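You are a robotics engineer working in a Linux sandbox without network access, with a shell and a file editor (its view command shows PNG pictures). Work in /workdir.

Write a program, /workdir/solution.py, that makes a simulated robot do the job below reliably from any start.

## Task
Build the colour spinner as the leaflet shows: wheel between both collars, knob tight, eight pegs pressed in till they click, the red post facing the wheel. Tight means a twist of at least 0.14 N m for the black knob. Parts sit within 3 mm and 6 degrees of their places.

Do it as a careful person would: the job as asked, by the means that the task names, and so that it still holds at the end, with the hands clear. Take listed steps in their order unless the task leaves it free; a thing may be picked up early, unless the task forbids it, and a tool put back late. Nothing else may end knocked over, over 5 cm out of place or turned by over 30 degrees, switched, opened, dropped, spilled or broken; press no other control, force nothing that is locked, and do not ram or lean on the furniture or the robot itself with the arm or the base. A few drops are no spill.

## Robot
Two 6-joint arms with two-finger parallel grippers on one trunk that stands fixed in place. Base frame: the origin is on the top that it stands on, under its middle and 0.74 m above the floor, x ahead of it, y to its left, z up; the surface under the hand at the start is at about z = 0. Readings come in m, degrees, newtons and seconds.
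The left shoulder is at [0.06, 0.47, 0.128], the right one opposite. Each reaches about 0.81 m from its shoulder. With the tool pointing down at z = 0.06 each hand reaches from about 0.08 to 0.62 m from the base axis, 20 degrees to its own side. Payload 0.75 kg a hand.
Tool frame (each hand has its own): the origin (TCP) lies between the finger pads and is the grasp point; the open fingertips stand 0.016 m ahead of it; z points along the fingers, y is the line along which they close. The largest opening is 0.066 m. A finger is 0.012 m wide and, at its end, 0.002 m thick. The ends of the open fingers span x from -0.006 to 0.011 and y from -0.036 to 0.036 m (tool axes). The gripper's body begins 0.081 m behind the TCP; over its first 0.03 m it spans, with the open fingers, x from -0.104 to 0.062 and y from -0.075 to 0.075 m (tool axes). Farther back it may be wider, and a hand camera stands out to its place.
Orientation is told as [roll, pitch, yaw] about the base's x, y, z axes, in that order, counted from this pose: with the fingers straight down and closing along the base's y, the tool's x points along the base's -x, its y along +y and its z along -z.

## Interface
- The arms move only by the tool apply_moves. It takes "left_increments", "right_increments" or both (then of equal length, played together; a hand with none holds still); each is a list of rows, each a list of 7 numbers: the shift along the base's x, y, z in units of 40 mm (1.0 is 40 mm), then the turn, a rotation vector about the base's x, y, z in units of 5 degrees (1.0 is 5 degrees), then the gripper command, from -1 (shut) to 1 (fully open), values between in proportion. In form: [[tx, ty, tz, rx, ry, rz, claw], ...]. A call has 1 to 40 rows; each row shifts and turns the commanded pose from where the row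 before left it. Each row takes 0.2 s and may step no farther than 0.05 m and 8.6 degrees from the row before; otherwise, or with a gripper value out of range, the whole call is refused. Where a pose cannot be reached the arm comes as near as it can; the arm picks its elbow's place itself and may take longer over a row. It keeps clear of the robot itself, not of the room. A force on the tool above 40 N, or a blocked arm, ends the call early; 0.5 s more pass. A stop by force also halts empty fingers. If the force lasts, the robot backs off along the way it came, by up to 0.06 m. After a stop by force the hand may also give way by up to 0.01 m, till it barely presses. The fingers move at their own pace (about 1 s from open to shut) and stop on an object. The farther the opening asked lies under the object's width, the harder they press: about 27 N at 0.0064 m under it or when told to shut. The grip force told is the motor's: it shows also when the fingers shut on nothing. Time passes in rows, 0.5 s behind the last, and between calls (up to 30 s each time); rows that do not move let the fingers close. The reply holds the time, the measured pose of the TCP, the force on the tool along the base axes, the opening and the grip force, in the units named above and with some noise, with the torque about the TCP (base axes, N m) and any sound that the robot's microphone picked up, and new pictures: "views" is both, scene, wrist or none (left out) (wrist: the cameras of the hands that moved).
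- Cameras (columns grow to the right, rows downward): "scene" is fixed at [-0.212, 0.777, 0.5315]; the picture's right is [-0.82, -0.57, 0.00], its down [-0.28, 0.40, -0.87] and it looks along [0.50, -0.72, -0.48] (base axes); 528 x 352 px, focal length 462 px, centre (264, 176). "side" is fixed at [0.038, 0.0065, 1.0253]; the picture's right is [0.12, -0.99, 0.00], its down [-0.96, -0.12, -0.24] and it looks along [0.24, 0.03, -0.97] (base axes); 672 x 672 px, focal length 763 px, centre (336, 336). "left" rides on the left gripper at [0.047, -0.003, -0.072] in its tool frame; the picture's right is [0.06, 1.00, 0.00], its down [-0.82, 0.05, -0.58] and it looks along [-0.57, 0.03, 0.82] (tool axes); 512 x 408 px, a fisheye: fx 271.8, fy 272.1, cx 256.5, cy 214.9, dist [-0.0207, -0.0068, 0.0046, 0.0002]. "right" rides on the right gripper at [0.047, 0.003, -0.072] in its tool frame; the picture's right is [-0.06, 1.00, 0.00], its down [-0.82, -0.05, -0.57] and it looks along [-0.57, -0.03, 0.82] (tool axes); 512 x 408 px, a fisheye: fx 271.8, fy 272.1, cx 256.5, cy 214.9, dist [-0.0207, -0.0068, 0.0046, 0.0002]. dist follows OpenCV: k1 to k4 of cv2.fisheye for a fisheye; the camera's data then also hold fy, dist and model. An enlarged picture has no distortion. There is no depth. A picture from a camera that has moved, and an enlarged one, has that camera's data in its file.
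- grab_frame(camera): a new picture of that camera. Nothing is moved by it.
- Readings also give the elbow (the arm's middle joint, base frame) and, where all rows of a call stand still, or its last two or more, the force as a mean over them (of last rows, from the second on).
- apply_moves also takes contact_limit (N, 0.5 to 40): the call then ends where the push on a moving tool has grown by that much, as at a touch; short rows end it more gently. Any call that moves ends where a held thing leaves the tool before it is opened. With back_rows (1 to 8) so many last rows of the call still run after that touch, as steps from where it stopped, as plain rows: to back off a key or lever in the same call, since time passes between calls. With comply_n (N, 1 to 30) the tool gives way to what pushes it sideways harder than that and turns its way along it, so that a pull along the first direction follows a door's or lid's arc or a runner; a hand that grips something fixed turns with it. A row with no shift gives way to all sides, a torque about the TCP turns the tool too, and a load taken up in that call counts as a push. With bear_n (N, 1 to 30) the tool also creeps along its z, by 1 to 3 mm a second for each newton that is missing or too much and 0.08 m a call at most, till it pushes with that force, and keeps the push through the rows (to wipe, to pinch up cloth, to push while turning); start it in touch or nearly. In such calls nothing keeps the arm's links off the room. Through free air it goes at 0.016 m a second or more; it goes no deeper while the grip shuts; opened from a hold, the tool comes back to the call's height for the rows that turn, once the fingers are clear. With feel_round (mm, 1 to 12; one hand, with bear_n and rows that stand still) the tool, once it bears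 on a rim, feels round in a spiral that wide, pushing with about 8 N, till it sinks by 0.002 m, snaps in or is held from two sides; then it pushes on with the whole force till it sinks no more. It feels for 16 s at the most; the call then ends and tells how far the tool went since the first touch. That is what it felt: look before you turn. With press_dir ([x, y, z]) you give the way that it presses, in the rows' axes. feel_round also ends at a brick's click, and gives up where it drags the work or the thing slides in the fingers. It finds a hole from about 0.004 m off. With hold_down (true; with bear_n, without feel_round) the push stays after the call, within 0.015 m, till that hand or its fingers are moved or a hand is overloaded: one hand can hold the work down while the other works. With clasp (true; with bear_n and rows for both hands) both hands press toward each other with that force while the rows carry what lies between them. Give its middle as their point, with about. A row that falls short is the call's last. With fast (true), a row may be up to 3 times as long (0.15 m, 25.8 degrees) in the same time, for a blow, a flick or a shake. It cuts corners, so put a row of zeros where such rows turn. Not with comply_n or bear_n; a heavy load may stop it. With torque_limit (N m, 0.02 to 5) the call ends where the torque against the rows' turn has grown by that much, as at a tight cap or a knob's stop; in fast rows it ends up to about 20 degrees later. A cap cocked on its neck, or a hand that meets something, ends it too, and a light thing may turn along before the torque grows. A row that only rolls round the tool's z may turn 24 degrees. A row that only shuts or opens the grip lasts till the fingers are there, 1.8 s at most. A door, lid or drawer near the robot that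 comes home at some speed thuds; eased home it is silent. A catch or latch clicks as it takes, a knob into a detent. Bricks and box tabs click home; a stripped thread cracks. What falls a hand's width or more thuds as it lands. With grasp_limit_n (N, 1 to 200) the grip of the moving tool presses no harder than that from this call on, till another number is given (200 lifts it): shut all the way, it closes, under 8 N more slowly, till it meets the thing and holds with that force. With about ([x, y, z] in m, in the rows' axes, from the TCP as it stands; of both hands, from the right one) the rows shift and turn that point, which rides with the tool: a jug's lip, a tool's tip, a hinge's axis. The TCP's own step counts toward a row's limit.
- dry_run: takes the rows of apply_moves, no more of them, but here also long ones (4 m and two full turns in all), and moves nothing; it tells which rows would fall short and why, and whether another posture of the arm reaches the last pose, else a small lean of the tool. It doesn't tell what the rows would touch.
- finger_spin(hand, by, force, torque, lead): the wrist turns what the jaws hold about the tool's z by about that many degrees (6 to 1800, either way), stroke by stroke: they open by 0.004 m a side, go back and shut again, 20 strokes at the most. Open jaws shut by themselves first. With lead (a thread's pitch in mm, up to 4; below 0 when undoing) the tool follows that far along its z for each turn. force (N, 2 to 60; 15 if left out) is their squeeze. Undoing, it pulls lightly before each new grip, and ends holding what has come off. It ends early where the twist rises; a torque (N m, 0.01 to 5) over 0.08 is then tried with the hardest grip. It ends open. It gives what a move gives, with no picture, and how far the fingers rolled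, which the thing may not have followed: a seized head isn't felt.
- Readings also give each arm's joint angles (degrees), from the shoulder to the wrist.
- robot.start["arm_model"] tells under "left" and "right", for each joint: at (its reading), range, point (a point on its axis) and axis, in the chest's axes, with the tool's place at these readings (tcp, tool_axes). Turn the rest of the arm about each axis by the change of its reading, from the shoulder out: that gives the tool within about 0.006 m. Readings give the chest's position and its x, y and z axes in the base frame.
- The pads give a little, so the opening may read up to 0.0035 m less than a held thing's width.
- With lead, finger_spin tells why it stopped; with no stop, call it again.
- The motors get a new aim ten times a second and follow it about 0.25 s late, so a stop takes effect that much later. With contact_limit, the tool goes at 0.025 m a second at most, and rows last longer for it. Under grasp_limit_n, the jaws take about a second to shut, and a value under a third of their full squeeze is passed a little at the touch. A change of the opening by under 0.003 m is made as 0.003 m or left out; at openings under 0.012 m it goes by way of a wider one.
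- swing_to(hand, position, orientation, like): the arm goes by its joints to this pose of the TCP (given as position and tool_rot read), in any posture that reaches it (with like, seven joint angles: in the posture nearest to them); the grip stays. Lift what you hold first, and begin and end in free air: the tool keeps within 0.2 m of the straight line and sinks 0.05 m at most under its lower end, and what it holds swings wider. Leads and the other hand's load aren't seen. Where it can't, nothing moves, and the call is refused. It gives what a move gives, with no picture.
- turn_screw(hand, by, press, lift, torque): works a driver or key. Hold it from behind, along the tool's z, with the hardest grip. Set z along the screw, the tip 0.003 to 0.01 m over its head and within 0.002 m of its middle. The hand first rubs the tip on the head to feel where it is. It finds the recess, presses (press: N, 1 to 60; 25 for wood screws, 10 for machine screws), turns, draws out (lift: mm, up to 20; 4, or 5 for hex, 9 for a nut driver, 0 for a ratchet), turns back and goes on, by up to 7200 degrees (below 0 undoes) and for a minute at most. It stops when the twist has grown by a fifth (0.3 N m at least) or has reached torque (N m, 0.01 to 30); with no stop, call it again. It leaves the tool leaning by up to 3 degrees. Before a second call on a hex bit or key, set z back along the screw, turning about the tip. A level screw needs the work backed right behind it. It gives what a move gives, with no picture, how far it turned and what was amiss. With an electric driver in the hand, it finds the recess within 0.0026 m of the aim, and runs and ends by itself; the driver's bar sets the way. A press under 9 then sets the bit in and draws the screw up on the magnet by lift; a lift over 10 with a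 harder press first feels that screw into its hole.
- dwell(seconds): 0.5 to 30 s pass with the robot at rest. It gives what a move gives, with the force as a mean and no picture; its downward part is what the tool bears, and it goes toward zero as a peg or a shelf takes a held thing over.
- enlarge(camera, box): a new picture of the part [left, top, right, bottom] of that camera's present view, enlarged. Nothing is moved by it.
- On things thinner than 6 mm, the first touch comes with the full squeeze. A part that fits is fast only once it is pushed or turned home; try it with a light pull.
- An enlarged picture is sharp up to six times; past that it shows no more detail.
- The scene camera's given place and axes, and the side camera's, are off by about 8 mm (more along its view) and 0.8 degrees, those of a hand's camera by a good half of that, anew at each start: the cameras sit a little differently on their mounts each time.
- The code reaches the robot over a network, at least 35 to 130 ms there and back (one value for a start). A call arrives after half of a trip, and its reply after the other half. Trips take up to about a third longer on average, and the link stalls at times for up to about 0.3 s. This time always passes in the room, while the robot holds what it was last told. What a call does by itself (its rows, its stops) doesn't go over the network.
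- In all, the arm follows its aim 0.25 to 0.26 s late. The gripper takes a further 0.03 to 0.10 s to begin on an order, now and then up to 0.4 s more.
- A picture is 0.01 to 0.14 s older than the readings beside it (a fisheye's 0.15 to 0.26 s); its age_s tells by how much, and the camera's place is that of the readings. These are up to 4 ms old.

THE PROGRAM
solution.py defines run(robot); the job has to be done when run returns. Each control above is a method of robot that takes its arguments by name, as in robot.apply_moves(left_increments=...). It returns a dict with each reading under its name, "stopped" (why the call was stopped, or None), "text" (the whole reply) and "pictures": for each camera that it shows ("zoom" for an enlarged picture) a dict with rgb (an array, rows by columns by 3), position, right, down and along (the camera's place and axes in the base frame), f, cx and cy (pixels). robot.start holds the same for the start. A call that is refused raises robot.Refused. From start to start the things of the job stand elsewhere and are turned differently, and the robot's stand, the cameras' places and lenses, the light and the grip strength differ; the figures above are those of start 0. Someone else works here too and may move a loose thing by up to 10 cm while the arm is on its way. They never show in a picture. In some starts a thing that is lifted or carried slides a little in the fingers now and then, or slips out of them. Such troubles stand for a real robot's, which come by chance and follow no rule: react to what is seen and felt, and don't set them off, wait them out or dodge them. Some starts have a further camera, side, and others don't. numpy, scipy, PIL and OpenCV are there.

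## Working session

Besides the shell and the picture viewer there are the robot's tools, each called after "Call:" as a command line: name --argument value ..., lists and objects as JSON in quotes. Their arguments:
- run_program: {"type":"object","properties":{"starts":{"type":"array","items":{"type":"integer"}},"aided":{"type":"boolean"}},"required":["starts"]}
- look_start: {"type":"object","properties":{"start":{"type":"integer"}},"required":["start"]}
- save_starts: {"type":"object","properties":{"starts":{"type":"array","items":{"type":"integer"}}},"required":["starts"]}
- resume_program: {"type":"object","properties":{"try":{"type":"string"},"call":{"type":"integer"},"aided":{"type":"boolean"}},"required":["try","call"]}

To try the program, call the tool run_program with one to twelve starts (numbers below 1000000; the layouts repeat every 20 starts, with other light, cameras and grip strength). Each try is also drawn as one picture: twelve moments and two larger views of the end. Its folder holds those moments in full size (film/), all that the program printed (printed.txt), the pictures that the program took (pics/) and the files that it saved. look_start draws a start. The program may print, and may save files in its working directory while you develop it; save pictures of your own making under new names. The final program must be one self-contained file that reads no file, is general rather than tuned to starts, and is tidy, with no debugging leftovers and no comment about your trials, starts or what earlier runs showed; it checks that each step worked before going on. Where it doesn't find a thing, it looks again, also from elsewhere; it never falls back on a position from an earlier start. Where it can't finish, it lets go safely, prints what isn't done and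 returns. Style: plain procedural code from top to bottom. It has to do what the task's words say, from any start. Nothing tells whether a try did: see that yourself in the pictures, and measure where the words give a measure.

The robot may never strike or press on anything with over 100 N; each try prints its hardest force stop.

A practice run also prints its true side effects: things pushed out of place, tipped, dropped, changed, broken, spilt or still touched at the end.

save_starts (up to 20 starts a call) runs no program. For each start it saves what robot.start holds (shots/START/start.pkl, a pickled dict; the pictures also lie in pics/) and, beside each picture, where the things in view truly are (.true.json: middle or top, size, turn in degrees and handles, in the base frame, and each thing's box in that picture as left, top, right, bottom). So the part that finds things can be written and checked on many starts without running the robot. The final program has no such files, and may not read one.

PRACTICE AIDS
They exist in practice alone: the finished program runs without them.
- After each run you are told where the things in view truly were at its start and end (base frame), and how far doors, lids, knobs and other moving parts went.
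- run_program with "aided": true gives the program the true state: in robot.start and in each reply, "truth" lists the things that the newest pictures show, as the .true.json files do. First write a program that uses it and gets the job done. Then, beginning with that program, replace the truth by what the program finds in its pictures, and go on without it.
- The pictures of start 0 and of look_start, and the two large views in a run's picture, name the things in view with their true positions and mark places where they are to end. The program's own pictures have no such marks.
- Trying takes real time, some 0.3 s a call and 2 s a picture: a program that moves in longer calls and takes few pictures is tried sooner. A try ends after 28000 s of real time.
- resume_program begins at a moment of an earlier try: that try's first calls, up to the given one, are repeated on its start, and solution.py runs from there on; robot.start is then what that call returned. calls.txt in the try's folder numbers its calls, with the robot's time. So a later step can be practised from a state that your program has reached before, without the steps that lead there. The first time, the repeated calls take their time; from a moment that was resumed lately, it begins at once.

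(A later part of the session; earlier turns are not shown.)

Call:
run_program --starts '[610,611,612,613,614,615,616,617,618,619]'

```text
start 610: the program ran to its end; ended at 885 s after 338 calls; force stops 0; side effects: none; picture: runs/051_start610/film.png
truly, at the start (base frame, m): spindle base middle [0.264, 0.026, 0.046], turned -93.0 degrees; brass collar middle [0.34, -0.203, 0.02], turned -90.0 degrees; colour wheel middle [0.305, 0.305, 0.022], turned -95.0 degrees; brass collar middle [0.34, -0.257, 0.02], turned -90.0 degrees; red marker post middle [0.358, -0.146, 0.045], turned 180.0 degrees; black knob middle [0.34, -0.315, 0.028], turned -90.0 degrees; white peg middle [0.28, -0.165, 0.02], turned -90.0 degrees; white peg middle [0.28, -0.21, 0.02], turned -90.0 degrees; white peg middle [0.28, -0.255, 0.02], turned -90.0 degrees; white peg middle [0.28, -0.301, 0.02], turned -90.0 degrees; white peg middle [0.232, -0.166, 0.02], turned -90.0 degrees; white peg middle [0.232, -0.211, 0.02], turned -90.0 degrees; white peg middle [0.232, -0.256, 0.02], turned -90.0 degrees; white peg middle [0.232, -0.301, 0.02], turned -90.0 degrees; peg board middle [0.29, -0.233, 0.007], turned -90.0 degrees; colour spinner leaflet middle [0.552, 0.143, 0.133], turned -96.0 degrees
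truly, at the end (base frame, m): spindle base middle [0.264, 0.026, 0.046], turned -93.0 degrees; brass collar middle [0.265, 0.041, 0.074], turned -79.0 degrees; colour wheel middle [0.265, 0.041, 0.052], turned -159.0 degrees; brass collar middle [0.265, 0.041, 0.03], turned -4.0 degrees; red marker post middle [0.26, -0.05, 0.049], turned -92.0 degrees; black knob middle [0.265, 0.041, 0.095], turned -15.0 degrees; white peg middle [0.237, -0.022, 0.052], turned -84.0 degrees; white peg middle [0.328, 0.014, 0.052], turned 20.0 degrees; white peg middle [0.293, 0.105, 0.052], turned 110.0 degrees; white peg middle [0.24, 0.106, 0.052], turned 155.0 degrees; white peg middle [0.29, -0.023, 0.052], turned -39.0 degrees; white peg middle [0.329, 0.067, 0.052], turned 51.0 degrees; white peg middle [0.202, 0.069, 0.052], turned -160.0 degrees; white peg middle [0.201, 0.016, 0.052], turned 6.0 degrees; wheel tray middle [0.305, 0.305, 0.007], turned -95.0 degrees; peg board middle [0.29, -0.234, 0.007], turned -90.0 degrees
Trouble: the collar is not where it was.
The colour spinner is built.

start 611: the program ran to its end; ended at 963 s after 366 calls; force stops 0; side effects: none; picture: runs/051_start611/film.png
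truly, at the start (base frame, m): spindle base middle [0.29, 0.139, 0.046], turned 159.0 degrees; brass collar middle [0.34, -0.103, 0.02], turned -90.0 degrees; colour wheel middle [0.296, 0.415, 0.022], turned -109.0 degrees; brass collar middle [0.34, -0.157, 0.02], turned -90.0 degrees; red marker post middle [0.358, -0.046, 0.045], turned -180.0 degrees; black knob middle [0.34, -0.215, 0.028], turned -90.0 degrees; white peg middle [0.28, -0.065, 0.02], turned -90.0 degrees; white peg middle [0.28, -0.11, 0.02], turned -90.0 degrees; white peg middle [0.28, -0.155, 0.02], turned -90.0 degrees; white peg middle [0.28, -0.2, 0.02], turned -90.0 degrees; white peg middle [0.232, -0.065, 0.02], turned -90.0 degrees; white peg middle [0.232, -0.11, 0.02], turned -90.0 degrees; white peg middle [0.232, -0.155, 0.02], turned -90.0 degrees; white peg middle [0.232, -0.2, 0.02], turned -90.0 degrees; peg board middle [0.29, -0.133, 0.007], turned -90.0 degrees; colour spinner leaflet middle [0.593, 0.132, 0.133], turned -85.0 degrees
truly, at the end (base frame, m): spindle base middle [0.289, 0.14, 0.046], turned 159.0 degrees; brass collar middle [0.304, 0.135, 0.074], turned -107.0 degrees; colour wheel middle [0.303, 0.134, 0.052], turned 154.0 degrees; brass collar middle [0.304, 0.134, 0.03], turned 25.0 degrees; red marker post middle [0.219, 0.167, 0.049], turned 160.0 degrees; black knob middle [0.303, 0.134, 0.095], turned 17.0 degrees; white peg middle [0.274, 0.072, 0.052], turned -85.0 degrees; white peg middle [0.366, 0.105, 0.052], turned 5.0 degrees; white peg middle [0.333, 0.197, 0.052], turned 93.0 degrees; white peg middle [0.241, 0.164, 0.052], turned -161.0 degrees; white peg middle [0.326, 0.069, 0.052], turned -41.0 degrees; white peg middle [0.368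, 0.157, 0.052], turned 49.0 degrees; white peg middle [0.28, 0.199, 0.052], turned 140.0 degrees; white peg middle [0.238, 0.111, 0.052], turned -115.0 degrees; wheel tray middle [0.296, 0.415, 0.007], turned -109.0 degrees; peg board middle [0.29, -0.135, 0.007], turned -90.0 degrees
The colour spinner is built.

start 612: the program ran to its end; ended at 1060 s after 398 calls; force stops 0; side effects: none; picture: runs/051_start612/film.png
truly, at the start (base frame, m): spindle base middle [0.302, 0.142, 0.046], turned -88.0 degrees; brass collar middle [0.336, -0.109, 0.02], turned -92.0 degrees; colour wheel middle [0.331, 0.412, 0.022], turned -69.0 degrees; brass collar middle [0.333, -0.163, 0.02], turned -92.0 degrees; red marker post middle [0.355, -0.052, 0.045], turned 178.0 degrees; black knob middle [0.335, -0.239, 0.028], turned 105.0 degrees; white peg middle [0.277, -0.069, 0.02], turned -92.0 degrees; white peg middle [0.275, -0.114, 0.02], turned -92.0 degrees; white peg middle [0.273, -0.159, 0.02], turned -92.0 degrees; white peg middle [0.272, -0.204, 0.02], turned -92.0 degrees; white peg middle [0.229, -0.067, 0.02], turned -92.0 degrees; white peg middle [0.227, -0.112, 0.02], turned -92.0 degrees; white peg middle [0.225, -0.157, 0.02], turned -92.0 degrees; white peg middle [0.224, -0.202, 0.02], turned -92.0 degrees; peg board middle [0.284, -0.137, 0.007], turned -92.0 degrees; colour spinner leaflet middle [0.594, 0.166, 0.133], turned -88.0 degrees
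truly, at the end (base frame, m): spindle base middle [0.299, 0.138, 0.046], turned -88.0 degrees; brass collar middle [0.299, 0.154, 0.074], turned -155.0 degrees; colour wheel middle [0.299, 0.154, 0.052], turned -155.0 degrees; brass collar middle [0.299, 0.153, 0.03], turned -132.0 degrees; red marker post middle [0.301, 0.063, 0.049], turned -89.0 degrees; black knob middle [0.299, 0.153, 0.095], turned 102.0 degrees; white peg middle [0.275, 0.089, 0.052], turned -114.0 degrees; white peg middle [0.364, 0.13, 0.052], turned -24.0 degrees; white peg middle [0.323, 0.219, 0.052], turned 67.0 degrees; white peg middle [0.234, 0.178, 0.052], turned 141.0 degrees; white peg middle [0.328, 0.091, 0.052], turned -82.0 degrees; white peg middle [0.362, 0.183, 0.052], turned 6.0 degrees; white peg middle [0.27, 0.217, 0.052], turned 98.0 degrees; white peg middle [0.236, 0.125, 0.052], turned -159.0 degrees; wheel tray middle [0.331, 0.412, 0.007], turned -69.0 degrees; peg board middle [0.284, -0.138, 0.007], turned -92.0 degrees
Trouble: stopped in row 9 (left hand): the held thing left the tool.
The colour spinner is built.

start 613: the program ran to its end; ended at 955 s after 373 calls; force stops 0; side effects: none; picture: runs/051_start613/film.png
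truly, at the start (base frame, m): spindle base middle [0.287, 0.117, 0.046], turned -92.0 degrees; brass collar middle [0.345, -0.112, 0.02], turned 44.0 degrees; colour wheel middle [0.317, 0.397, 0.022], turned -95.0 degrees; brass collar middle [0.34, -0.157, 0.02], turned -90.0 degrees; red marker post middle [0.358, -0.046, 0.045], turned 180.0 degrees; black knob middle [0.345, -0.2, 0.028], turned 7.0 degrees; white peg middle [0.28, -0.065, 0.02], turned -90.0 degrees; white peg middle [0.28, -0.11, 0.02], turned -90.0 degrees; white peg middle [0.28, -0.156, 0.02], turned -90.0 degrees; white peg middle [0.28, -0.2, 0.02], turned -90.0 degrees; white peg middle [0.232, -0.066, 0.02], turned -90.0 degrees; white peg middle [0.232, -0.111, 0.02], turned -90.0 degrees; white peg middle [0.232, -0.156, 0.02], turned -90.0 degrees; white peg middle [0.232, -0.201, 0.02], turned -90.0 degrees; peg board middle [0.29, -0.133, 0.007], turned -90.0 degrees; colour spinner leaflet middle [0.569, 0.056, 0.133], turned -93.0 degrees
truly, at the end (base frame, m): spindle base middle [0.286, 0.115, 0.046], turned -92.0 degrees; brass collar middle [0.287, 0.131, 0.074], turned 57.0 degrees; colour wheel middle [0.287, 0.131, 0.052], turned -158.0 degrees; brass collar middle [0.287, 0.131, 0.03], turned -56.0 degrees; red marker post middle [0.283, 0.04, 0.049], turned -92.0 degrees; black knob middle [0.287, 0.13, 0.095], turned 65.0 degrees; white peg middle [0.26, 0.067, 0.052], turned -83.0 degrees; white peg middle [0.35, 0.104, 0.052], turned 6.0 degrees; white peg middle [0.314, 0.194, 0.052], turned 95.0 degrees; white peg middle [0.223, 0.158, 0.052], turned -158.0 degrees; white peg middle [0.313, 0.067, 0.052], turned -39.0 degrees; white peg middle [0.351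, 0.157, 0.052], turned 51.0 degrees; white peg middle [0.261, 0.195, 0.052], turned 141.0 degrees; white peg middle [0.223, 0.105, 0.052], turned -81.0 degrees; wheel tray middle [0.316, 0.397, 0.007], turned -95.0 degrees; peg board middle [0.288, -0.134, 0.007], turned -90.0 degrees
The colour spinner is built.

start 614: the program ran to its end; ended at 868 s after 337 calls; force stops 0; side effects: none; picture: runs/051_start614/film.png
truly, at the start (base frame, m): spindle base middle [0.26, 0.029, 0.046], turned -166.0 degrees; brass collar middle [0.346, -0.19, 0.02], turned -123.0 degrees; colour wheel middle [0.286, 0.311, 0.022], turned -75.0 degrees; brass collar middle [0.34, -0.257, 0.02], turned -90.0 degrees; red marker post middle [0.358, -0.146, 0.045], turned -180.0 degrees; black knob middle [0.34, -0.315, 0.028], turned -90.0 degrees; white peg middle [0.28, -0.165, 0.02], turned -90.0 degrees; white peg middle [0.28, -0.21, 0.02], turned -90.0 degrees; white peg middle [0.28, -0.255, 0.02], turned -90.0 degrees; white peg middle [0.28, -0.3, 0.02], turned -90.0 degrees; white peg middle [0.232, -0.165, 0.02], turned -90.0 degrees; white peg middle [0.232, -0.21, 0.02], turned -90.0 degrees; white peg middle [0.232, -0.255, 0.02], turned -90.0 degrees; white peg middle [0.232, -0.3, 0.02], turned -90.0 degrees; red t-shirt middle [0.344, 0.576, 0.05], its own corners (two of the hem, then the upper outer ends) [[0.301, 0.478, 0.006], [0.319, 0.51, 0.005], [0.384, 0.48, 0.034], [0.369, 0.48, 0.008]], the middle of its top edge [0.366, 0.635, 0.083], 12% lying open; washing basket middle [0.35, 0.58, 0.043], turned -180.0 degrees
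truly, at the end (base frame, m): spindle base middle [0.26, 0.029, 0.046], turned -166.0 degrees; brass collar middle [0.275, 0.033, 0.074], turned -165.0 degrees; colour wheel middle [0.275, 0.033, 0.052], turned -161.0 degrees; brass collar middle [0.275, 0.033, 0.03], turned -25.0 degrees; red marker post middle [0.188, 0.01, 0.049], turned -166.0 degrees; black knob middle [0.275, 0.033, 0.095], turned -49.0 degrees; white peg middle [0.245, -0.029, 0.052], turned -87.0 degrees; white peg middle [0.337, 0.002, 0.052], turned 18.0 degrees; white peg middle [0.306, 0.095, 0.052], turned 109.0 degrees; white peg middle [0.253, 0.098, 0.052], turned 168.0 degrees; white peg middle [0.297, -0.032, 0.052], turned -44.0 degrees; white peg middle [0.341, 0.055, 0.052], turned 49.0 degrees; white peg middle [0.213, 0.064, 0.052], turned -162.0 degrees; white peg middle [0.21, 0.011, 0.052], turned -14.0 degrees; wheel tray middle [0.286, 0.311, 0.007], turned -75.0 degrees; peg board middle [0.29, -0.234, 0.007], turned -90.0 degrees
The colour spinner is built.

start 615: the program ran to its end; ended at 992 s after 384 calls; force stops 0; side effects: none; picture: runs/051_start615/film.png
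truly, at the start (base frame, m): spindle base middle [0.294, 0.128, 0.046], turned -96.0 degrees; brass collar middle [0.324, -0.101, 0.02], turned 137.0 degrees; colour wheel middle [0.309, 0.418, 0.022], turned -104.0 degrees; brass collar middle [0.342, -0.156, 0.02], turned -87.0 degrees; red marker post middle [0.354, -0.044, 0.045], turned -177.0 degrees; black knob middle [0.344, -0.214, 0.028], turned -87.0 degrees; white peg middle [0.277, -0.067, 0.02], turned -87.0 degrees; white peg middle [0.28, -0.112, 0.02], turned -87.0 degrees; white peg middle [0.282, -0.157, 0.02], turned -87.0 degrees; white peg middle [0.284, -0.202, 0.02], turned -87.0 degrees; white peg middle [0.23, -0.069, 0.02], turned -87.0 degrees; white peg middle [0.232, -0.114, 0.02], turned -87.0 degrees; white peg middle [0.234, -0.159, 0.02], turned -87.0 degrees; white peg middle [0.236, -0.204, 0.02], turned -87.0 degrees; peg board middle [0.291, -0.134, 0.007], turned -87.0 degrees; colour spinner leaflet middle [0.585, 0.173, 0.133], turned -96.0 degrees
truly, at the end (base frame, m): spindle base middle [0.294, 0.128, 0.046], turned -96.0 degrees; brass collar middle [0.296, 0.143, 0.074], turned -14.0 degrees; colour wheel middle [0.296, 0.143, 0.052], turned 155.0 degrees; brass collar middle [0.296, 0.143, 0.03], turned -148.0 degrees; red marker post middle [0.285, 0.053, 0.049], turned -96.0 degrees; black knob middle [0.296, 0.143, 0.095], turned 17.0 degrees; white peg middle [0.267, 0.081, 0.052], turned -84.0 degrees; white peg middle [0.358, 0.114, 0.052], turned 5.0 degrees; white peg middle [0.325, 0.206, 0.052], turned 95.0 degrees; white peg middle [0.233, 0.172, 0.052], turned -130.0 degrees; white peg middle [0.32, 0.078, 0.052], turned -55.0 degrees; white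 peg middle [0.361, 0.167, 0.052], turned 47.0 degrees; white peg middle [0.273, 0.208, 0.052], turned 156.0 degrees; white peg middle [0.231, 0.12, 0.052], turned -113.0 degrees; wheel tray middle [0.309, 0.418, 0.007], turned -104.0 degrees; peg board middle [0.29, -0.134, 0.007], turned -87.0 degrees
The colour spinner is built.

start 616: the program ran to its end; ended at 945 s after 367 calls; force stops 0; side effects: none; picture: runs/051_start616/film.png
truly, at the start (base frame, m): spindle base middle [0.252, 0.114, 0.046], turned -86.0 degrees; brass collar middle [0.321, -0.092, 0.02], turned 58.0 degrees; colour wheel middle [0.307, 0.386, 0.022], turned -70.0 degrees; brass collar middle [0.34, -0.157, 0.02], turned -90.0 degrees; red marker post middle [0.358, -0.046, 0.045], turned -180.0 degrees; black knob middle [0.325, -0.213, 0.028], turned -53.0 degrees; white peg middle [0.28, -0.065, 0.02], turned -90.0 degrees; white peg middle [0.28, -0.11, 0.02], turned -90.0 degrees; white peg middle [0.28, -0.155, 0.02], turned -90.0 degrees; white peg middle [0.28, -0.2, 0.02], turned -90.0 degrees; white peg middle [0.232, -0.065, 0.02], turned -90.0 degrees; white peg middle [0.232, -0.11, 0.02], turned -90.0 degrees; white peg middle [0.232, -0.155, 0.02], turned -90.0 degrees; white peg middle [0.232, -0.2, 0.02], turned -90.0 degrees; peg board middle [0.29, -0.133, 0.007], turned -90.0 degrees; colour spinner leaflet middle [0.59, 0.227, 0.133], turned -88.0 degrees
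truly, at the end (base frame, m): spindle base middle [0.252, 0.114, 0.046], turned -86.0 degrees; brass collar middle [0.251, 0.13, 0.074], turned 103.0 degrees; colour wheel middle [0.251, 0.13, 0.052], turned -157.0 degrees; brass collar middle [0.251, 0.129, 0.03], turned -22.0 degrees; red marker post middle [0.257, 0.038, 0.049], turned -86.0 degrees; black knob middle [0.251, 0.129, 0.095], turned 4.0 degrees; white peg middle [0.225, 0.066, 0.052], turned -67.0 degrees; white peg middle [0.315, 0.103, 0.052], turned 22.0 degrees; white peg middle [0.277, 0.194, 0.052], turned 96.0 degrees; white peg middle [0.187, 0.156, 0.052], turned -157.0 degrees; white peg middle [0.278, 0.066, 0.052], turned -39.0 degrees; white peg middle [0.315, 0.156, 0.052], turned 68.0 degrees; white peg middle [0.224, 0.193, 0.052], turned 142.0 degrees; white peg middle [0.188, 0.103, 0.052], turned -112.0 degrees; wheel tray middle [0.307, 0.386, 0.007], turned -70.0 degrees; peg board middle [0.291, -0.134, 0.007], turned -90.0 degrees
The colour spinner is built.

start 617: the program ran to its end; ended at 939 s after 360 calls; force stops 0; side effects: none; picture: runs/051_start617/film.png
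truly, at the start (base frame, m): spindle base middle [0.289, 0.134, 0.046], turned 72.0 degrees; brass collar middle [0.328, -0.103, 0.02], turned -89.0 degrees; colour wheel middle [0.319, 0.412, 0.022], turned -102.0 degrees; brass collar middle [0.329, -0.157, 0.02], turned -89.0 degrees; red marker post middle [0.345, -0.046, 0.045], turned -179.0 degrees; black knob middle [0.329, -0.215, 0.028], turned -89.0 degrees; white peg middle [0.268, -0.066, 0.02], turned -89.0 degrees; white peg middle [0.268, -0.111, 0.02], turned -89.0 degrees; white peg middle [0.269, -0.156, 0.02], turned -89.0 degrees; white peg middle [0.269, -0.201, 0.02], turned -89.0 degrees; white peg middle [0.22, -0.067, 0.02], turned -89.0 degrees; white peg middle [0.22, -0.112, 0.02], turned -89.0 degrees; white peg middle [0.221, -0.157, 0.02], turned -89.0 degrees; white peg middle [0.221, -0.202, 0.02], turned -89.0 degrees; peg board middle [0.279, -0.134, 0.007], turned -89.0 degrees; colour spinner leaflet middle [0.583, 0.11, 0.133], turned -88.0 degrees
truly, at the end (base frame, m): spindle base middle [0.289, 0.135, 0.046], turned 72.0 degrees; brass collar middle [0.284, 0.121, 0.074], turned -157.0 degrees; colour wheel middle [0.284, 0.121, 0.052], turned 158.0 degrees; brass collar middle [0.284, 0.12, 0.03], turned -51.0 degrees; red marker post middle [0.311, 0.204, 0.048], turned 72.0 degrees; black knob middle [0.284, 0.12, 0.095], turned -15.0 degrees; white peg middle [0.258, 0.057, 0.052], turned -82.0 degrees; white peg middle [0.349, 0.094, 0.053], turned 23.0 degrees; white peg middle [0.31, 0.184, 0.052], turned 98.0 degrees; white peg middle [0.22, 0.147, 0.052], turned -156.0 degrees; white peg middle [0.311, 0.057, 0.052], turned -52.0 degrees; white peg middle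 [0.348, 0.147, 0.052], turned 54.0 degrees; white peg middle [0.258, 0.184, 0.052], turned 142.0 degrees; white peg middle [0.22, 0.094, 0.052], turned -127.0 degrees; wheel tray middle [0.319, 0.412, 0.007], turned -102.0 degrees; peg board middle [0.279, -0.134, 0.007], turned -89.0 degrees
The colour spinner is built.

start 618: the program ran to its end; ended at 1039 s after 397 calls; force stops 0; side effects: none; picture: runs/051_start618/film.png
truly, at the start (base frame, m): spindle base middle [0.326, 0.15, 0.046], turned -92.0 degrees; brass collar middle [0.34, -0.103, 0.02], turned -90.0 degrees; colour wheel middle [0.334, 0.41, 0.022], turned -76.0 degrees; brass collar middle [0.322, -0.154, 0.02], turned -93.0 degrees; red marker post middle [0.358, -0.046, 0.045], turned 180.0 degrees; black knob middle [0.324, -0.233, 0.028], turned -33.0 degrees; white peg middle [0.28, -0.065, 0.02], turned -90.0 degrees; white peg middle [0.28, -0.11, 0.02], turned -90.0 degrees; white peg middle [0.28, -0.155, 0.02], turned -90.0 degrees; white peg middle [0.28, -0.201, 0.02], turned -90.0 degrees; white peg middle [0.232, -0.066, 0.02], turned -90.0 degrees; white peg middle [0.232, -0.111, 0.02], turned -90.0 degrees; white peg middle [0.232, -0.156, 0.02], turned -90.0 degrees; white peg middle [0.232, -0.201, 0.02], turned -90.0 degrees; peg board middle [0.29, -0.133, 0.007], turned -90.0 degrees; colour spinner leaflet middle [0.598, 0.006, 0.133], turned -90.0 degrees
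truly, at the end (base frame, m): spindle base middle [0.326, 0.152, 0.046], turned -92.0 degrees; brass collar middle [0.327, 0.167, 0.074], turned 128.0 degrees; colour wheel middle [0.327, 0.167, 0.052], turned -163.0 degrees; brass collar middle [0.327, 0.167, 0.03], turned -158.0 degrees; red marker post middle [0.324, 0.076, 0.049], turned -92.0 degrees; black knob middle [0.326, 0.167, 0.095], turned -44.0 degrees; white peg middle [0.295, 0.106, 0.052], turned -43.0 degrees; white peg middle [0.388, 0.135, 0.052], turned 47.0 degrees; white peg middle [0.359, 0.228, 0.052], turned 46.0 degrees; white peg middle [0.265, 0.199, 0.052], turned -119.0 degrees; white peg middle [0.347, 0.101, 0.052], turned -88.0 degrees; white peg middle [0.392, 0.187, 0.052], turned 1.0 degrees; white peg middle [0.306, 0.233, 0.052], turned 92.0 degrees; white peg middle [0.261, 0.146, 0.052], turned -171.0 degrees; wheel tray middle [0.334, 0.41, 0.007], turned -76.0 degrees; peg board middle [0.288, -0.134, 0.007], turned -89.0 degrees
Trouble: the knob is not seen in the fingers.
The colour spinner is built.

start 619: the program ran to its end; ended at 923 s after 347 calls; force stops 0; side effects: none; picture: runs/051_start619/film.png
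truly, at the start (base frame, m): spindle base middle [0.311, 0.131, 0.046], turned 8.0 degrees; brass collar middle [0.34, -0.103, 0.02], turned -90.0 degrees; colour wheel middle [0.289, 0.399, 0.022], turned -85.0 degrees; brass collar middle [0.34, -0.157, 0.02], turned -90.0 degrees; red marker post middle [0.358, -0.046, 0.045], turned -180.0 degrees; black knob middle [0.34, -0.215, 0.028], turned -90.0 degrees; white peg middle [0.28, -0.065, 0.02], turned -90.0 degrees; white peg middle [0.28, -0.11, 0.02], turned -90.0 degrees; white peg middle [0.28, -0.155, 0.02], turned -90.0 degrees; white peg middle [0.28, -0.2, 0.02], turned -90.0 degrees; white peg middle [0.232, -0.065, 0.02], turned -90.0 degrees; white peg middle [0.232, -0.11, 0.02], turned -90.0 degrees; white peg middle [0.232, -0.155, 0.02], turned -90.0 degrees; white peg middle [0.232, -0.2, 0.02], turned -90.0 degrees; peg board middle [0.29, -0.133, 0.007], turned -90.0 degrees; colour spinner leaflet middle [0.592, 0.167, 0.133], turned -86.0 degrees
truly, at the end (base frame, m): spindle base middle [0.31, 0.131, 0.046], turned 8.0 degrees; brass collar middle [0.295, 0.129, 0.074], turned -145.0 degrees; colour wheel middle [0.295, 0.129, 0.052], turned -157.0 degrees; brass collar middle [0.295, 0.129, 0.03], turned -24.0 degrees; red marker post middle [0.385, 0.141, 0.049], turned 8.0 degrees; black knob middle [0.295, 0.128, 0.095], turned -55.0 degrees; white peg middle [0.269, 0.065, 0.052], turned -84.0 degrees; white peg middle [0.359, 0.103, 0.052], turned 5.0 degrees; white peg middle [0.321, 0.193, 0.052], turned 98.0 degrees; white peg middle [0.231, 0.155, 0.052], turned -157.0 degrees; white peg middle [0.322, 0.065, 0.052], turned -38.0 degrees; white peg middle [0.359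, 0.156, 0.052], turned 52.0 degrees; white peg middle [0.269, 0.193, 0.052], turned 142.0 degrees; white peg middle [0.231, 0.102, 0.052], turned -83.0 degrees; wheel tray middle [0.289, 0.399, 0.007], turned -85.0 degrees; peg board middle [0.289, -0.136, 0.007], turned -90.0 degrees
The colour spinner is built.
```

```bash
cd /workdir; for s in 051_start612 051_start618 051_start610 050_start607 050_start600; do echo == $s; ls runs/$s | tr '\n' ' '; echo; done; grep -n -i -E "left the tool|stop" runs/051_start612/calls.txt | cut -c1-220 | head -8; sed -n 1,6p runs/051_start612/calls.txt | cut -c1-200
```

```text
== 051_start612
calls.txt film film.png pics printed.txt solution.py 
== 051_start618
calls.txt film film.png pics printed.txt solution.py 
== 051_start610
calls.txt film film.png pics printed.txt solution.py 
== 050_start607
calls.txt film film.png pics printed.txt solution.py 
== 050_start600
calls.txt film film.png pics printed.txt solution.py 
1 0.8 s swing_to
2 1.7 s swing_to
3 3.5 s apply_moves
4 6.0 s apply_moves
5 9.9 s apply_moves
6 13.1 s apply_moves
```

View /workdir/runs/051_start612/film.png

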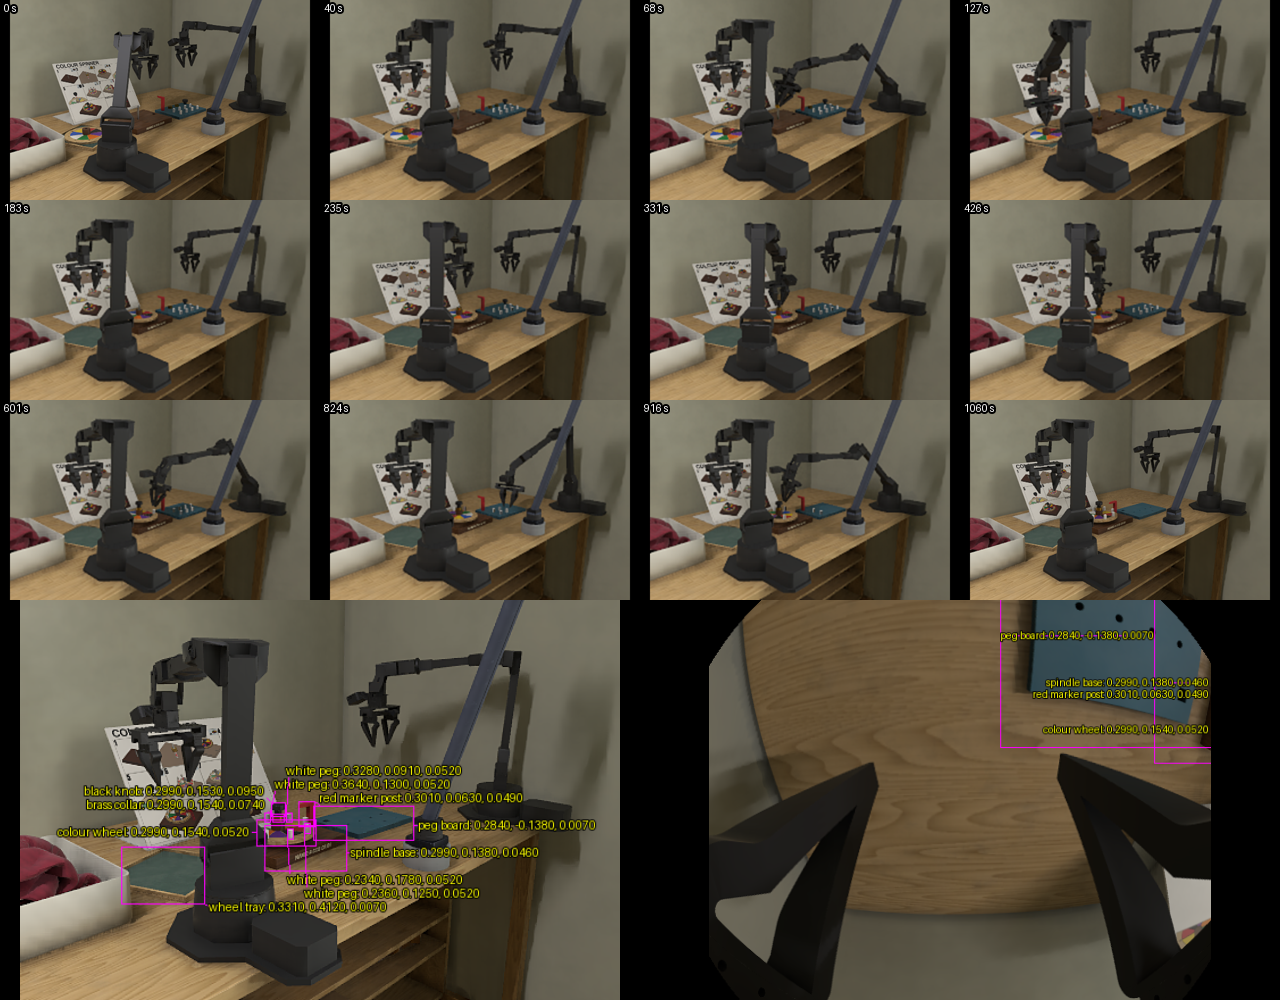

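```bash
cd /workdir; cat mont.py | head -20; ls runs/051_start612/pics | grep png | grep left | tr '\n' ' ' | cut -c1-1500; echo; awk '{printf "%s:%s:%s ", $1,$2,substr($4,1,5)}' runs/051_start612/calls.txt | cut -c1-2600
```

```text
import sys,cv2,numpy as np
def mont(files,out,cols=3,size=None,labels=True):
    ims=[cv2.imread(f) if isinstance(f,str) else f for f in files]
    if size: ims=[cv2.resize(i,(size,int(size*i.shape[0]/i.shape[1])),interpolation=cv2.INTER_AREA if size<i.shape[1] else cv2.INTER_CUBIC) for i in ims]
    H=max(i.shape[0] for i in ims);W=max(i.shape[1] for i in ims)
    rows=(len(ims)+cols-1)//cols
    o=np.zeros((rows*H,cols*W,3),np.uint8)
    for k,i in enumerate(ims):
        i=i.copy()
        if labels and isinstance(files[k],str): cv2.putText(i,files[k].split('/')[-1][:-4],(3,14),0,0.5,(0,255,255),1)
        o[k//cols*H:k//cols*H+i.shape[0],k%cols*W:k%cols*W+i.shape[1]]=i
    cv2.imwrite(out,o)
if __name__=='__main__':
    mont(sys.argv[4:],sys.argv[1],int(sys.argv[2]),int(sys.argv[3]) or None)
000_left.png 007_left.png 009_left.png 010_left.png 012_left.png 013_left.png 015_left.png 044_left.png 046_left.png 047_left.png 049_left.png 051_left.png 057_left.png 059_left.png 060_left.png 061_left.png 064_left.png 080_left.png 081_left.png 104_left.png 120_left.png 121_left.png 123_left.png 125_left.png 126_left.png 127_left.png 128_left.png 219_left.png 

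1:0.8:swing 2:1.7:swing 3:3.5:apply 4:6.0:apply 5:9.9:apply 6:13.1:apply 7:16.2:apply 8:20.5:apply 9:23.9:apply 10:27.4:apply 11:31.0:apply 12:33.5:apply 13:36.3:apply 14:40.2:apply 15:49.4:apply 16:51.6:apply 17:53.7:apply 18:56.5:apply 19:61.5:apply 20:63.8:apply 21:66.2:apply 22:68.2:apply 23:80.4:apply 24:81.7:apply 25:99.7:apply 26:101.5:apply 27:103.6:apply 28:104.4:swing 29:107.0:apply 30:110.4:apply 31:113.4:apply 32:116.5:apply 33:119.7:apply 34:122.5:apply 35:124.6:apply 36:126.7:apply 37:128.3:apply 38:130.7:apply 39:131.6:swing 40:132.8:apply 41:136.0:apply 42:139.1:apply 43:142.5:apply 44:145.3:apply 45:147.4:apply 46:150.2:apply 47:153.5:apply 48:156.7:apply 49:157.9:apply 50:159.8:apply 51:161.0:apply 52:162.8:apply 53:164.1:apply 54:165.9:apply 55:168.6:apply 56:170.2:apply 57:173.2:apply 58:176.2:apply 59:179.0:apply 60:180.5:apply 61:182.8:apply 62:186.8:apply 63:190.1:apply 64:197.8:apply 65:200.0:apply 66:202.7:apply 67:205.4:apply 68:207.4:apply 69:210.2:apply 70:214.3:apply 71:217.1:apply 72:219.6:apply 73:221.8:apply 74:222.8:apply 75:224.4:apply 76:226.4:apply 77:228.4:apply 78:231.9:apply 79:234.9:apply 80:237.2:apply 81:240.0:apply 82:247.6:apply 83:250.8:apply 84:252.7:apply 85:255.5:apply 86:259.8:apply 87:263.0:apply 88:264.6:apply 89:266.2:apply 90:268.2:apply 91:272.1:apply 92:274.9:apply 93:280.0:apply 94:283.3:apply 95:285.4:apply 96:288.2:apply 97:290.4:apply 98:292.9:apply 99:295.4:apply 100:296.8:apply 101:298.0:apply 102:303.4:apply 103:304.4:apply 104:305.9:apply 105:314.5:apply 106:316.7:apply 107:317.5:apply 108:319.3:apply 109:320.6:apply 110:329.2:apply 111:331.4:apply 112:332.4:apply 113:333.9:apply 114:342.5:apply 115:344.7:apply 116:345.5:apply 117:347.3:apply 118:348.5:apply 119:357.2:apply 120:359.4:apply 121:360.4:apply 122:361.8:apply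 123:370.4:apply 124:372.6:apply 125:373.5:apply 126:375.3:apply 127:376.5:apply 128:385.1:apply 129:387.3:apply 130:388.4:apply 131:389.8:apply 132:398.4:apply 133:400.6:apply 134:401.4:apply 135:403.1:apply 136:404.3:apply 137:412.9:apply 138:415.1:apply 139:416.1:apply 140:417.6:apply 141:426.3:apply 142:428.5:apply 143:429.3:apply 144:431.1:apply 145:432.3:apply 146:441.0:apply 147:443.2:apply 148:444.2:apply 149:445.6:apply 150:454.5:apply 151:456.7:apply 152:457.5:apply 153:459.5:apply 154:460.7:apply 155:469.3:apply 156:471.6:apply 157:472.6:apply 158:474.0:apply 159:482.8:apply 160:485.0:apply 161:485.9:apply 162:487.8:apply 163:489.0:apply 164:497.7:apply 165:500.0:apply 166:501.0:apply 167:502.4:apply 168:511.0:apply 169:513.4:apply 170:514.2:apply 171:516.0:apply 17
```

```bash
cd /workdir; P=runs/051_start612/pics; python3 mont.py m612.png 4 380 $P/044_left.png $P/046_left.png $P/047_left.png $P/049_left.png $P/051_left.png $P/057_left.png $P/059_left.png $P/060_left.png $P/061_left.png $P/064_left.png $P/080_left.png $P/081_left.png $P/104_left.png $P/120_left.png $P/121_left.png $P/123_left.png
```

```text
(no output)
```

View /workdir/m612.png

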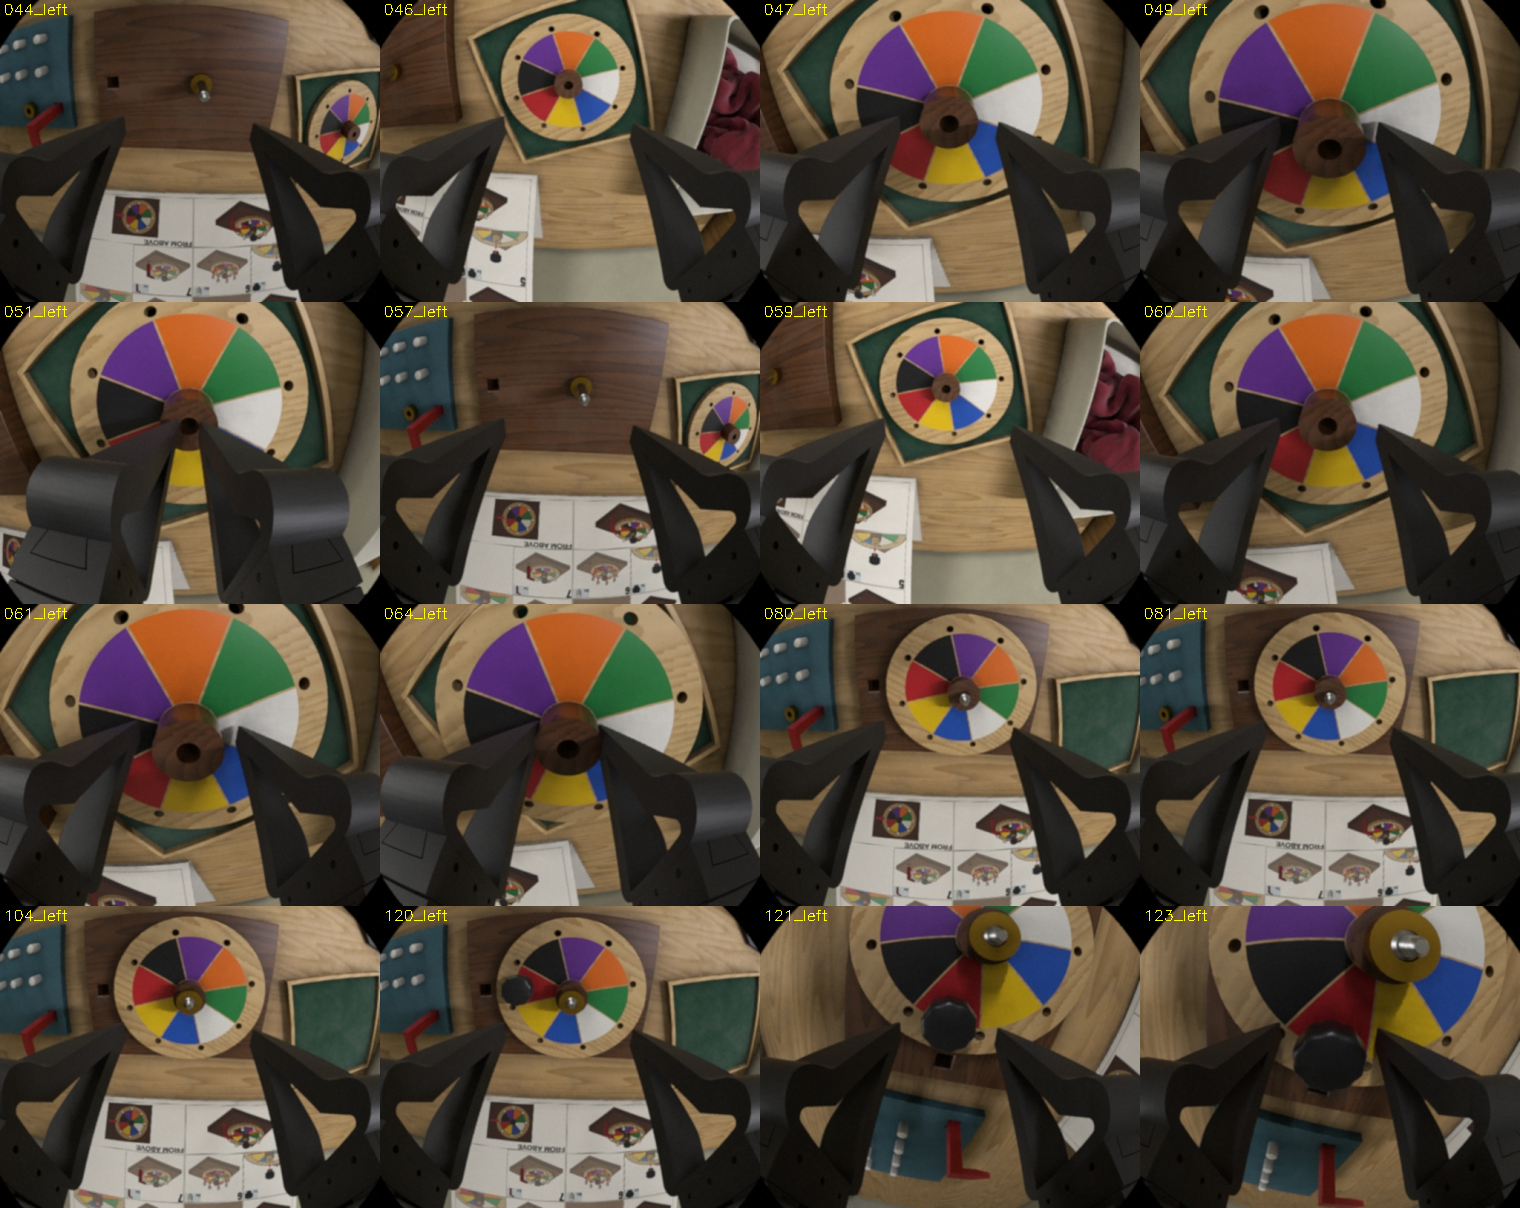

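```bash
cd /workdir; for s in 051_start618 051_start610 050_start607 050_start600; do echo == $s; ls runs/$s/pics | grep png | sed 's/.png//; s/_left/L/; s/_right/R/' | tr '\n' ' ' | cut -c1-420; echo; done; grep -n "not seen in the fingers" -B12 -A6 solution.py | cut -c1-170 | head -90
```

```text
== 051_start618
000L 000R 000_scene 000_side 003R 004R 006R 007L 009L 010L 012L 013L 015L 018R 019R 021R 023R 025R 027R 029R 035R 038L 040L 041L 043L 045L 050R 052R 062L 063L 065R 067R 068R 070R 072R 073R 075R 076R 077R 084R 087L 089R 091R 092R 095R 096R 100L 108R 109R 111R 112R 114R 115R 117R 122L 124L 125L 127L 128L 130L 133L 136L 227L 229R 230R 231R 232R 235R 236R 237R 238R 246R 247R 251R 252R 253R 254R 256R 257R 258R 259R 260R 2

== 051_start610
000L 000R 000_scene 000_side 003R 004R 006R 007L 009L 010L 012L 013L 015L 018R 019R 021R 023R 025R 027R 028R 036R 039L 041L 042L 044L 046L 051R 053R 061L 063L 065R 067R 068R 073R 075R 076R 077R 079R 081R 082R 084R 085R 086R 087R 093R 096L 098R 099R 101R 103R 104R 106R 199R 200R 201R 202R 203R 206R 207R 208R 209R 210R 219R 220R 223R 224R 225R 226R 229R 230R 231R 238R 239R 243R 244R 245R 246R 248R 249R 250R 251R 252R 2

== 050_start607
000L 000R 000_scene 000_side 003R 004R 006R 007L 009L 010L 012L 013L 015L 018R 019R 023R 024R 027R 028R 030R 031R 038R 041L 042L 044L 045L 048L 052R 055R 057R 065L 066L 069R 070R 072R 074R 076R 077R 079R 085R 087L 090R 091R 097L 100R 101R 103R 104R 106R 108R 109R 115L 116L 117L 120L 121L 122L 123L 124L 216L 218R 219R 220R 221R 224R 225R 226R 227R 235R 236R 240R 241R 242R 243R 245R 246R 247R 255R 256R 259R 260R 261R 2

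== 050_start600
000L 000R 000_scene 000_side 003R 004R 006R 007L 009L 010L 012L 013L 015L 018R 019R 021R 022R 024R 026R 028R 029R 031R 040R 043L 045L 046L 048L 050L 055R 057R 060R 072L 073L 075R 077R 079L 082R 083R 085R 088L 089L 092R 093R 096L 097L 102R 103R 105R 106R 107R 108R 111R 112R 113R 114R 115R 124R 126L 129R 130R 131R 132R 133R 136R 137R 138R 144L 145L 146L 148L 149L 151L 152L 241L 243R 244R 245R 247R 249R 250R 251R 252R 2

1371-    if share < 0.7:
1372-        slides = [axes @ pose((0, 0, drop), (0, swing * DEG, 0)) @ inv(axes)
1373-                  for drop in (0, -0.004) for swing in (-12, 0, 12)]
1374-        slides += [flat(x, y, 0, turn * DEG) for x in (-0.012, 0, 0.012) for y in (-0.012, 0, 0.012)
1375-                   for turn in (-6, 0, 6) if kind == 'wheel']
1376-        slid = max((fit_outline(shot, outline, seen @ slide, doubt, (12, 8, 5, 3, 2)) + (slide,) for slide in slides),
1377-                   key=lambda fit: fit[3])
1378-        if slid[2] > 0.75 and slid[3] > 1.2 * hits:
1379-            shift, share = untwist(slid[4] @ twist(slid[0])), slid[2]
1380-    held.update(sure=share > 0.33, clearest=max(held['clearest'], share))
1381-    if share > max(0.42, (0.6 if kind == 'post' else 0.78) * held['clearest']):
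1382-        held['pose'] = held['pose'] @ twist(shift)
1383:    require(held['sure'], f'the {kind} is not seen in the fingers')
1384-
1385-
1386-def refit(shot, kind, part, doubt):
1387-    """A part's pose in a new picture."""
1388-    if kind == 'wheel':
1389-        require(follow(shot, 'wheel'), 'the wheel is not where it was')
```

```bash
cd /workdir; P=runs/051_start618/pics; python3 mont.py m618.png 5 310 $P/087_left.png $P/089_right.png $P/091_right.png $P/092_right.png $P/095_right.png $P/096_right.png $P/100_left.png $P/108_right.png $P/109_right.png $P/111_right.png $P/112_right.png $P/114_right.png $P/115_right.png $P/117_right.png $P/122_left.png $P/124_left.png $P/125_left.png $P/127_left.png $P/128_left.png $P/130_left.png; P=runs/050_start600/pics; python3 mont.py m600.png 5 310 $P/003_right.png $P/004_right.png $P/006_right.png $P/018_right.png $P/019_right.png $P/021_right.png $P/022_right.png $P/024_right.png $P/026_right.png $P/072_left.png $P/073_left.png $P/075_right.png $P/077_right.png $P/079_left.png $P/082_right.png $P/083_right.png $P/085_right.png $P/088_left.png $P/089_left.png $P/092_right.png $P/093_right.png $P/096_left.png $P/102_right.png $P/103_right.png $P/105_right.png
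```

```text
(no output)
```

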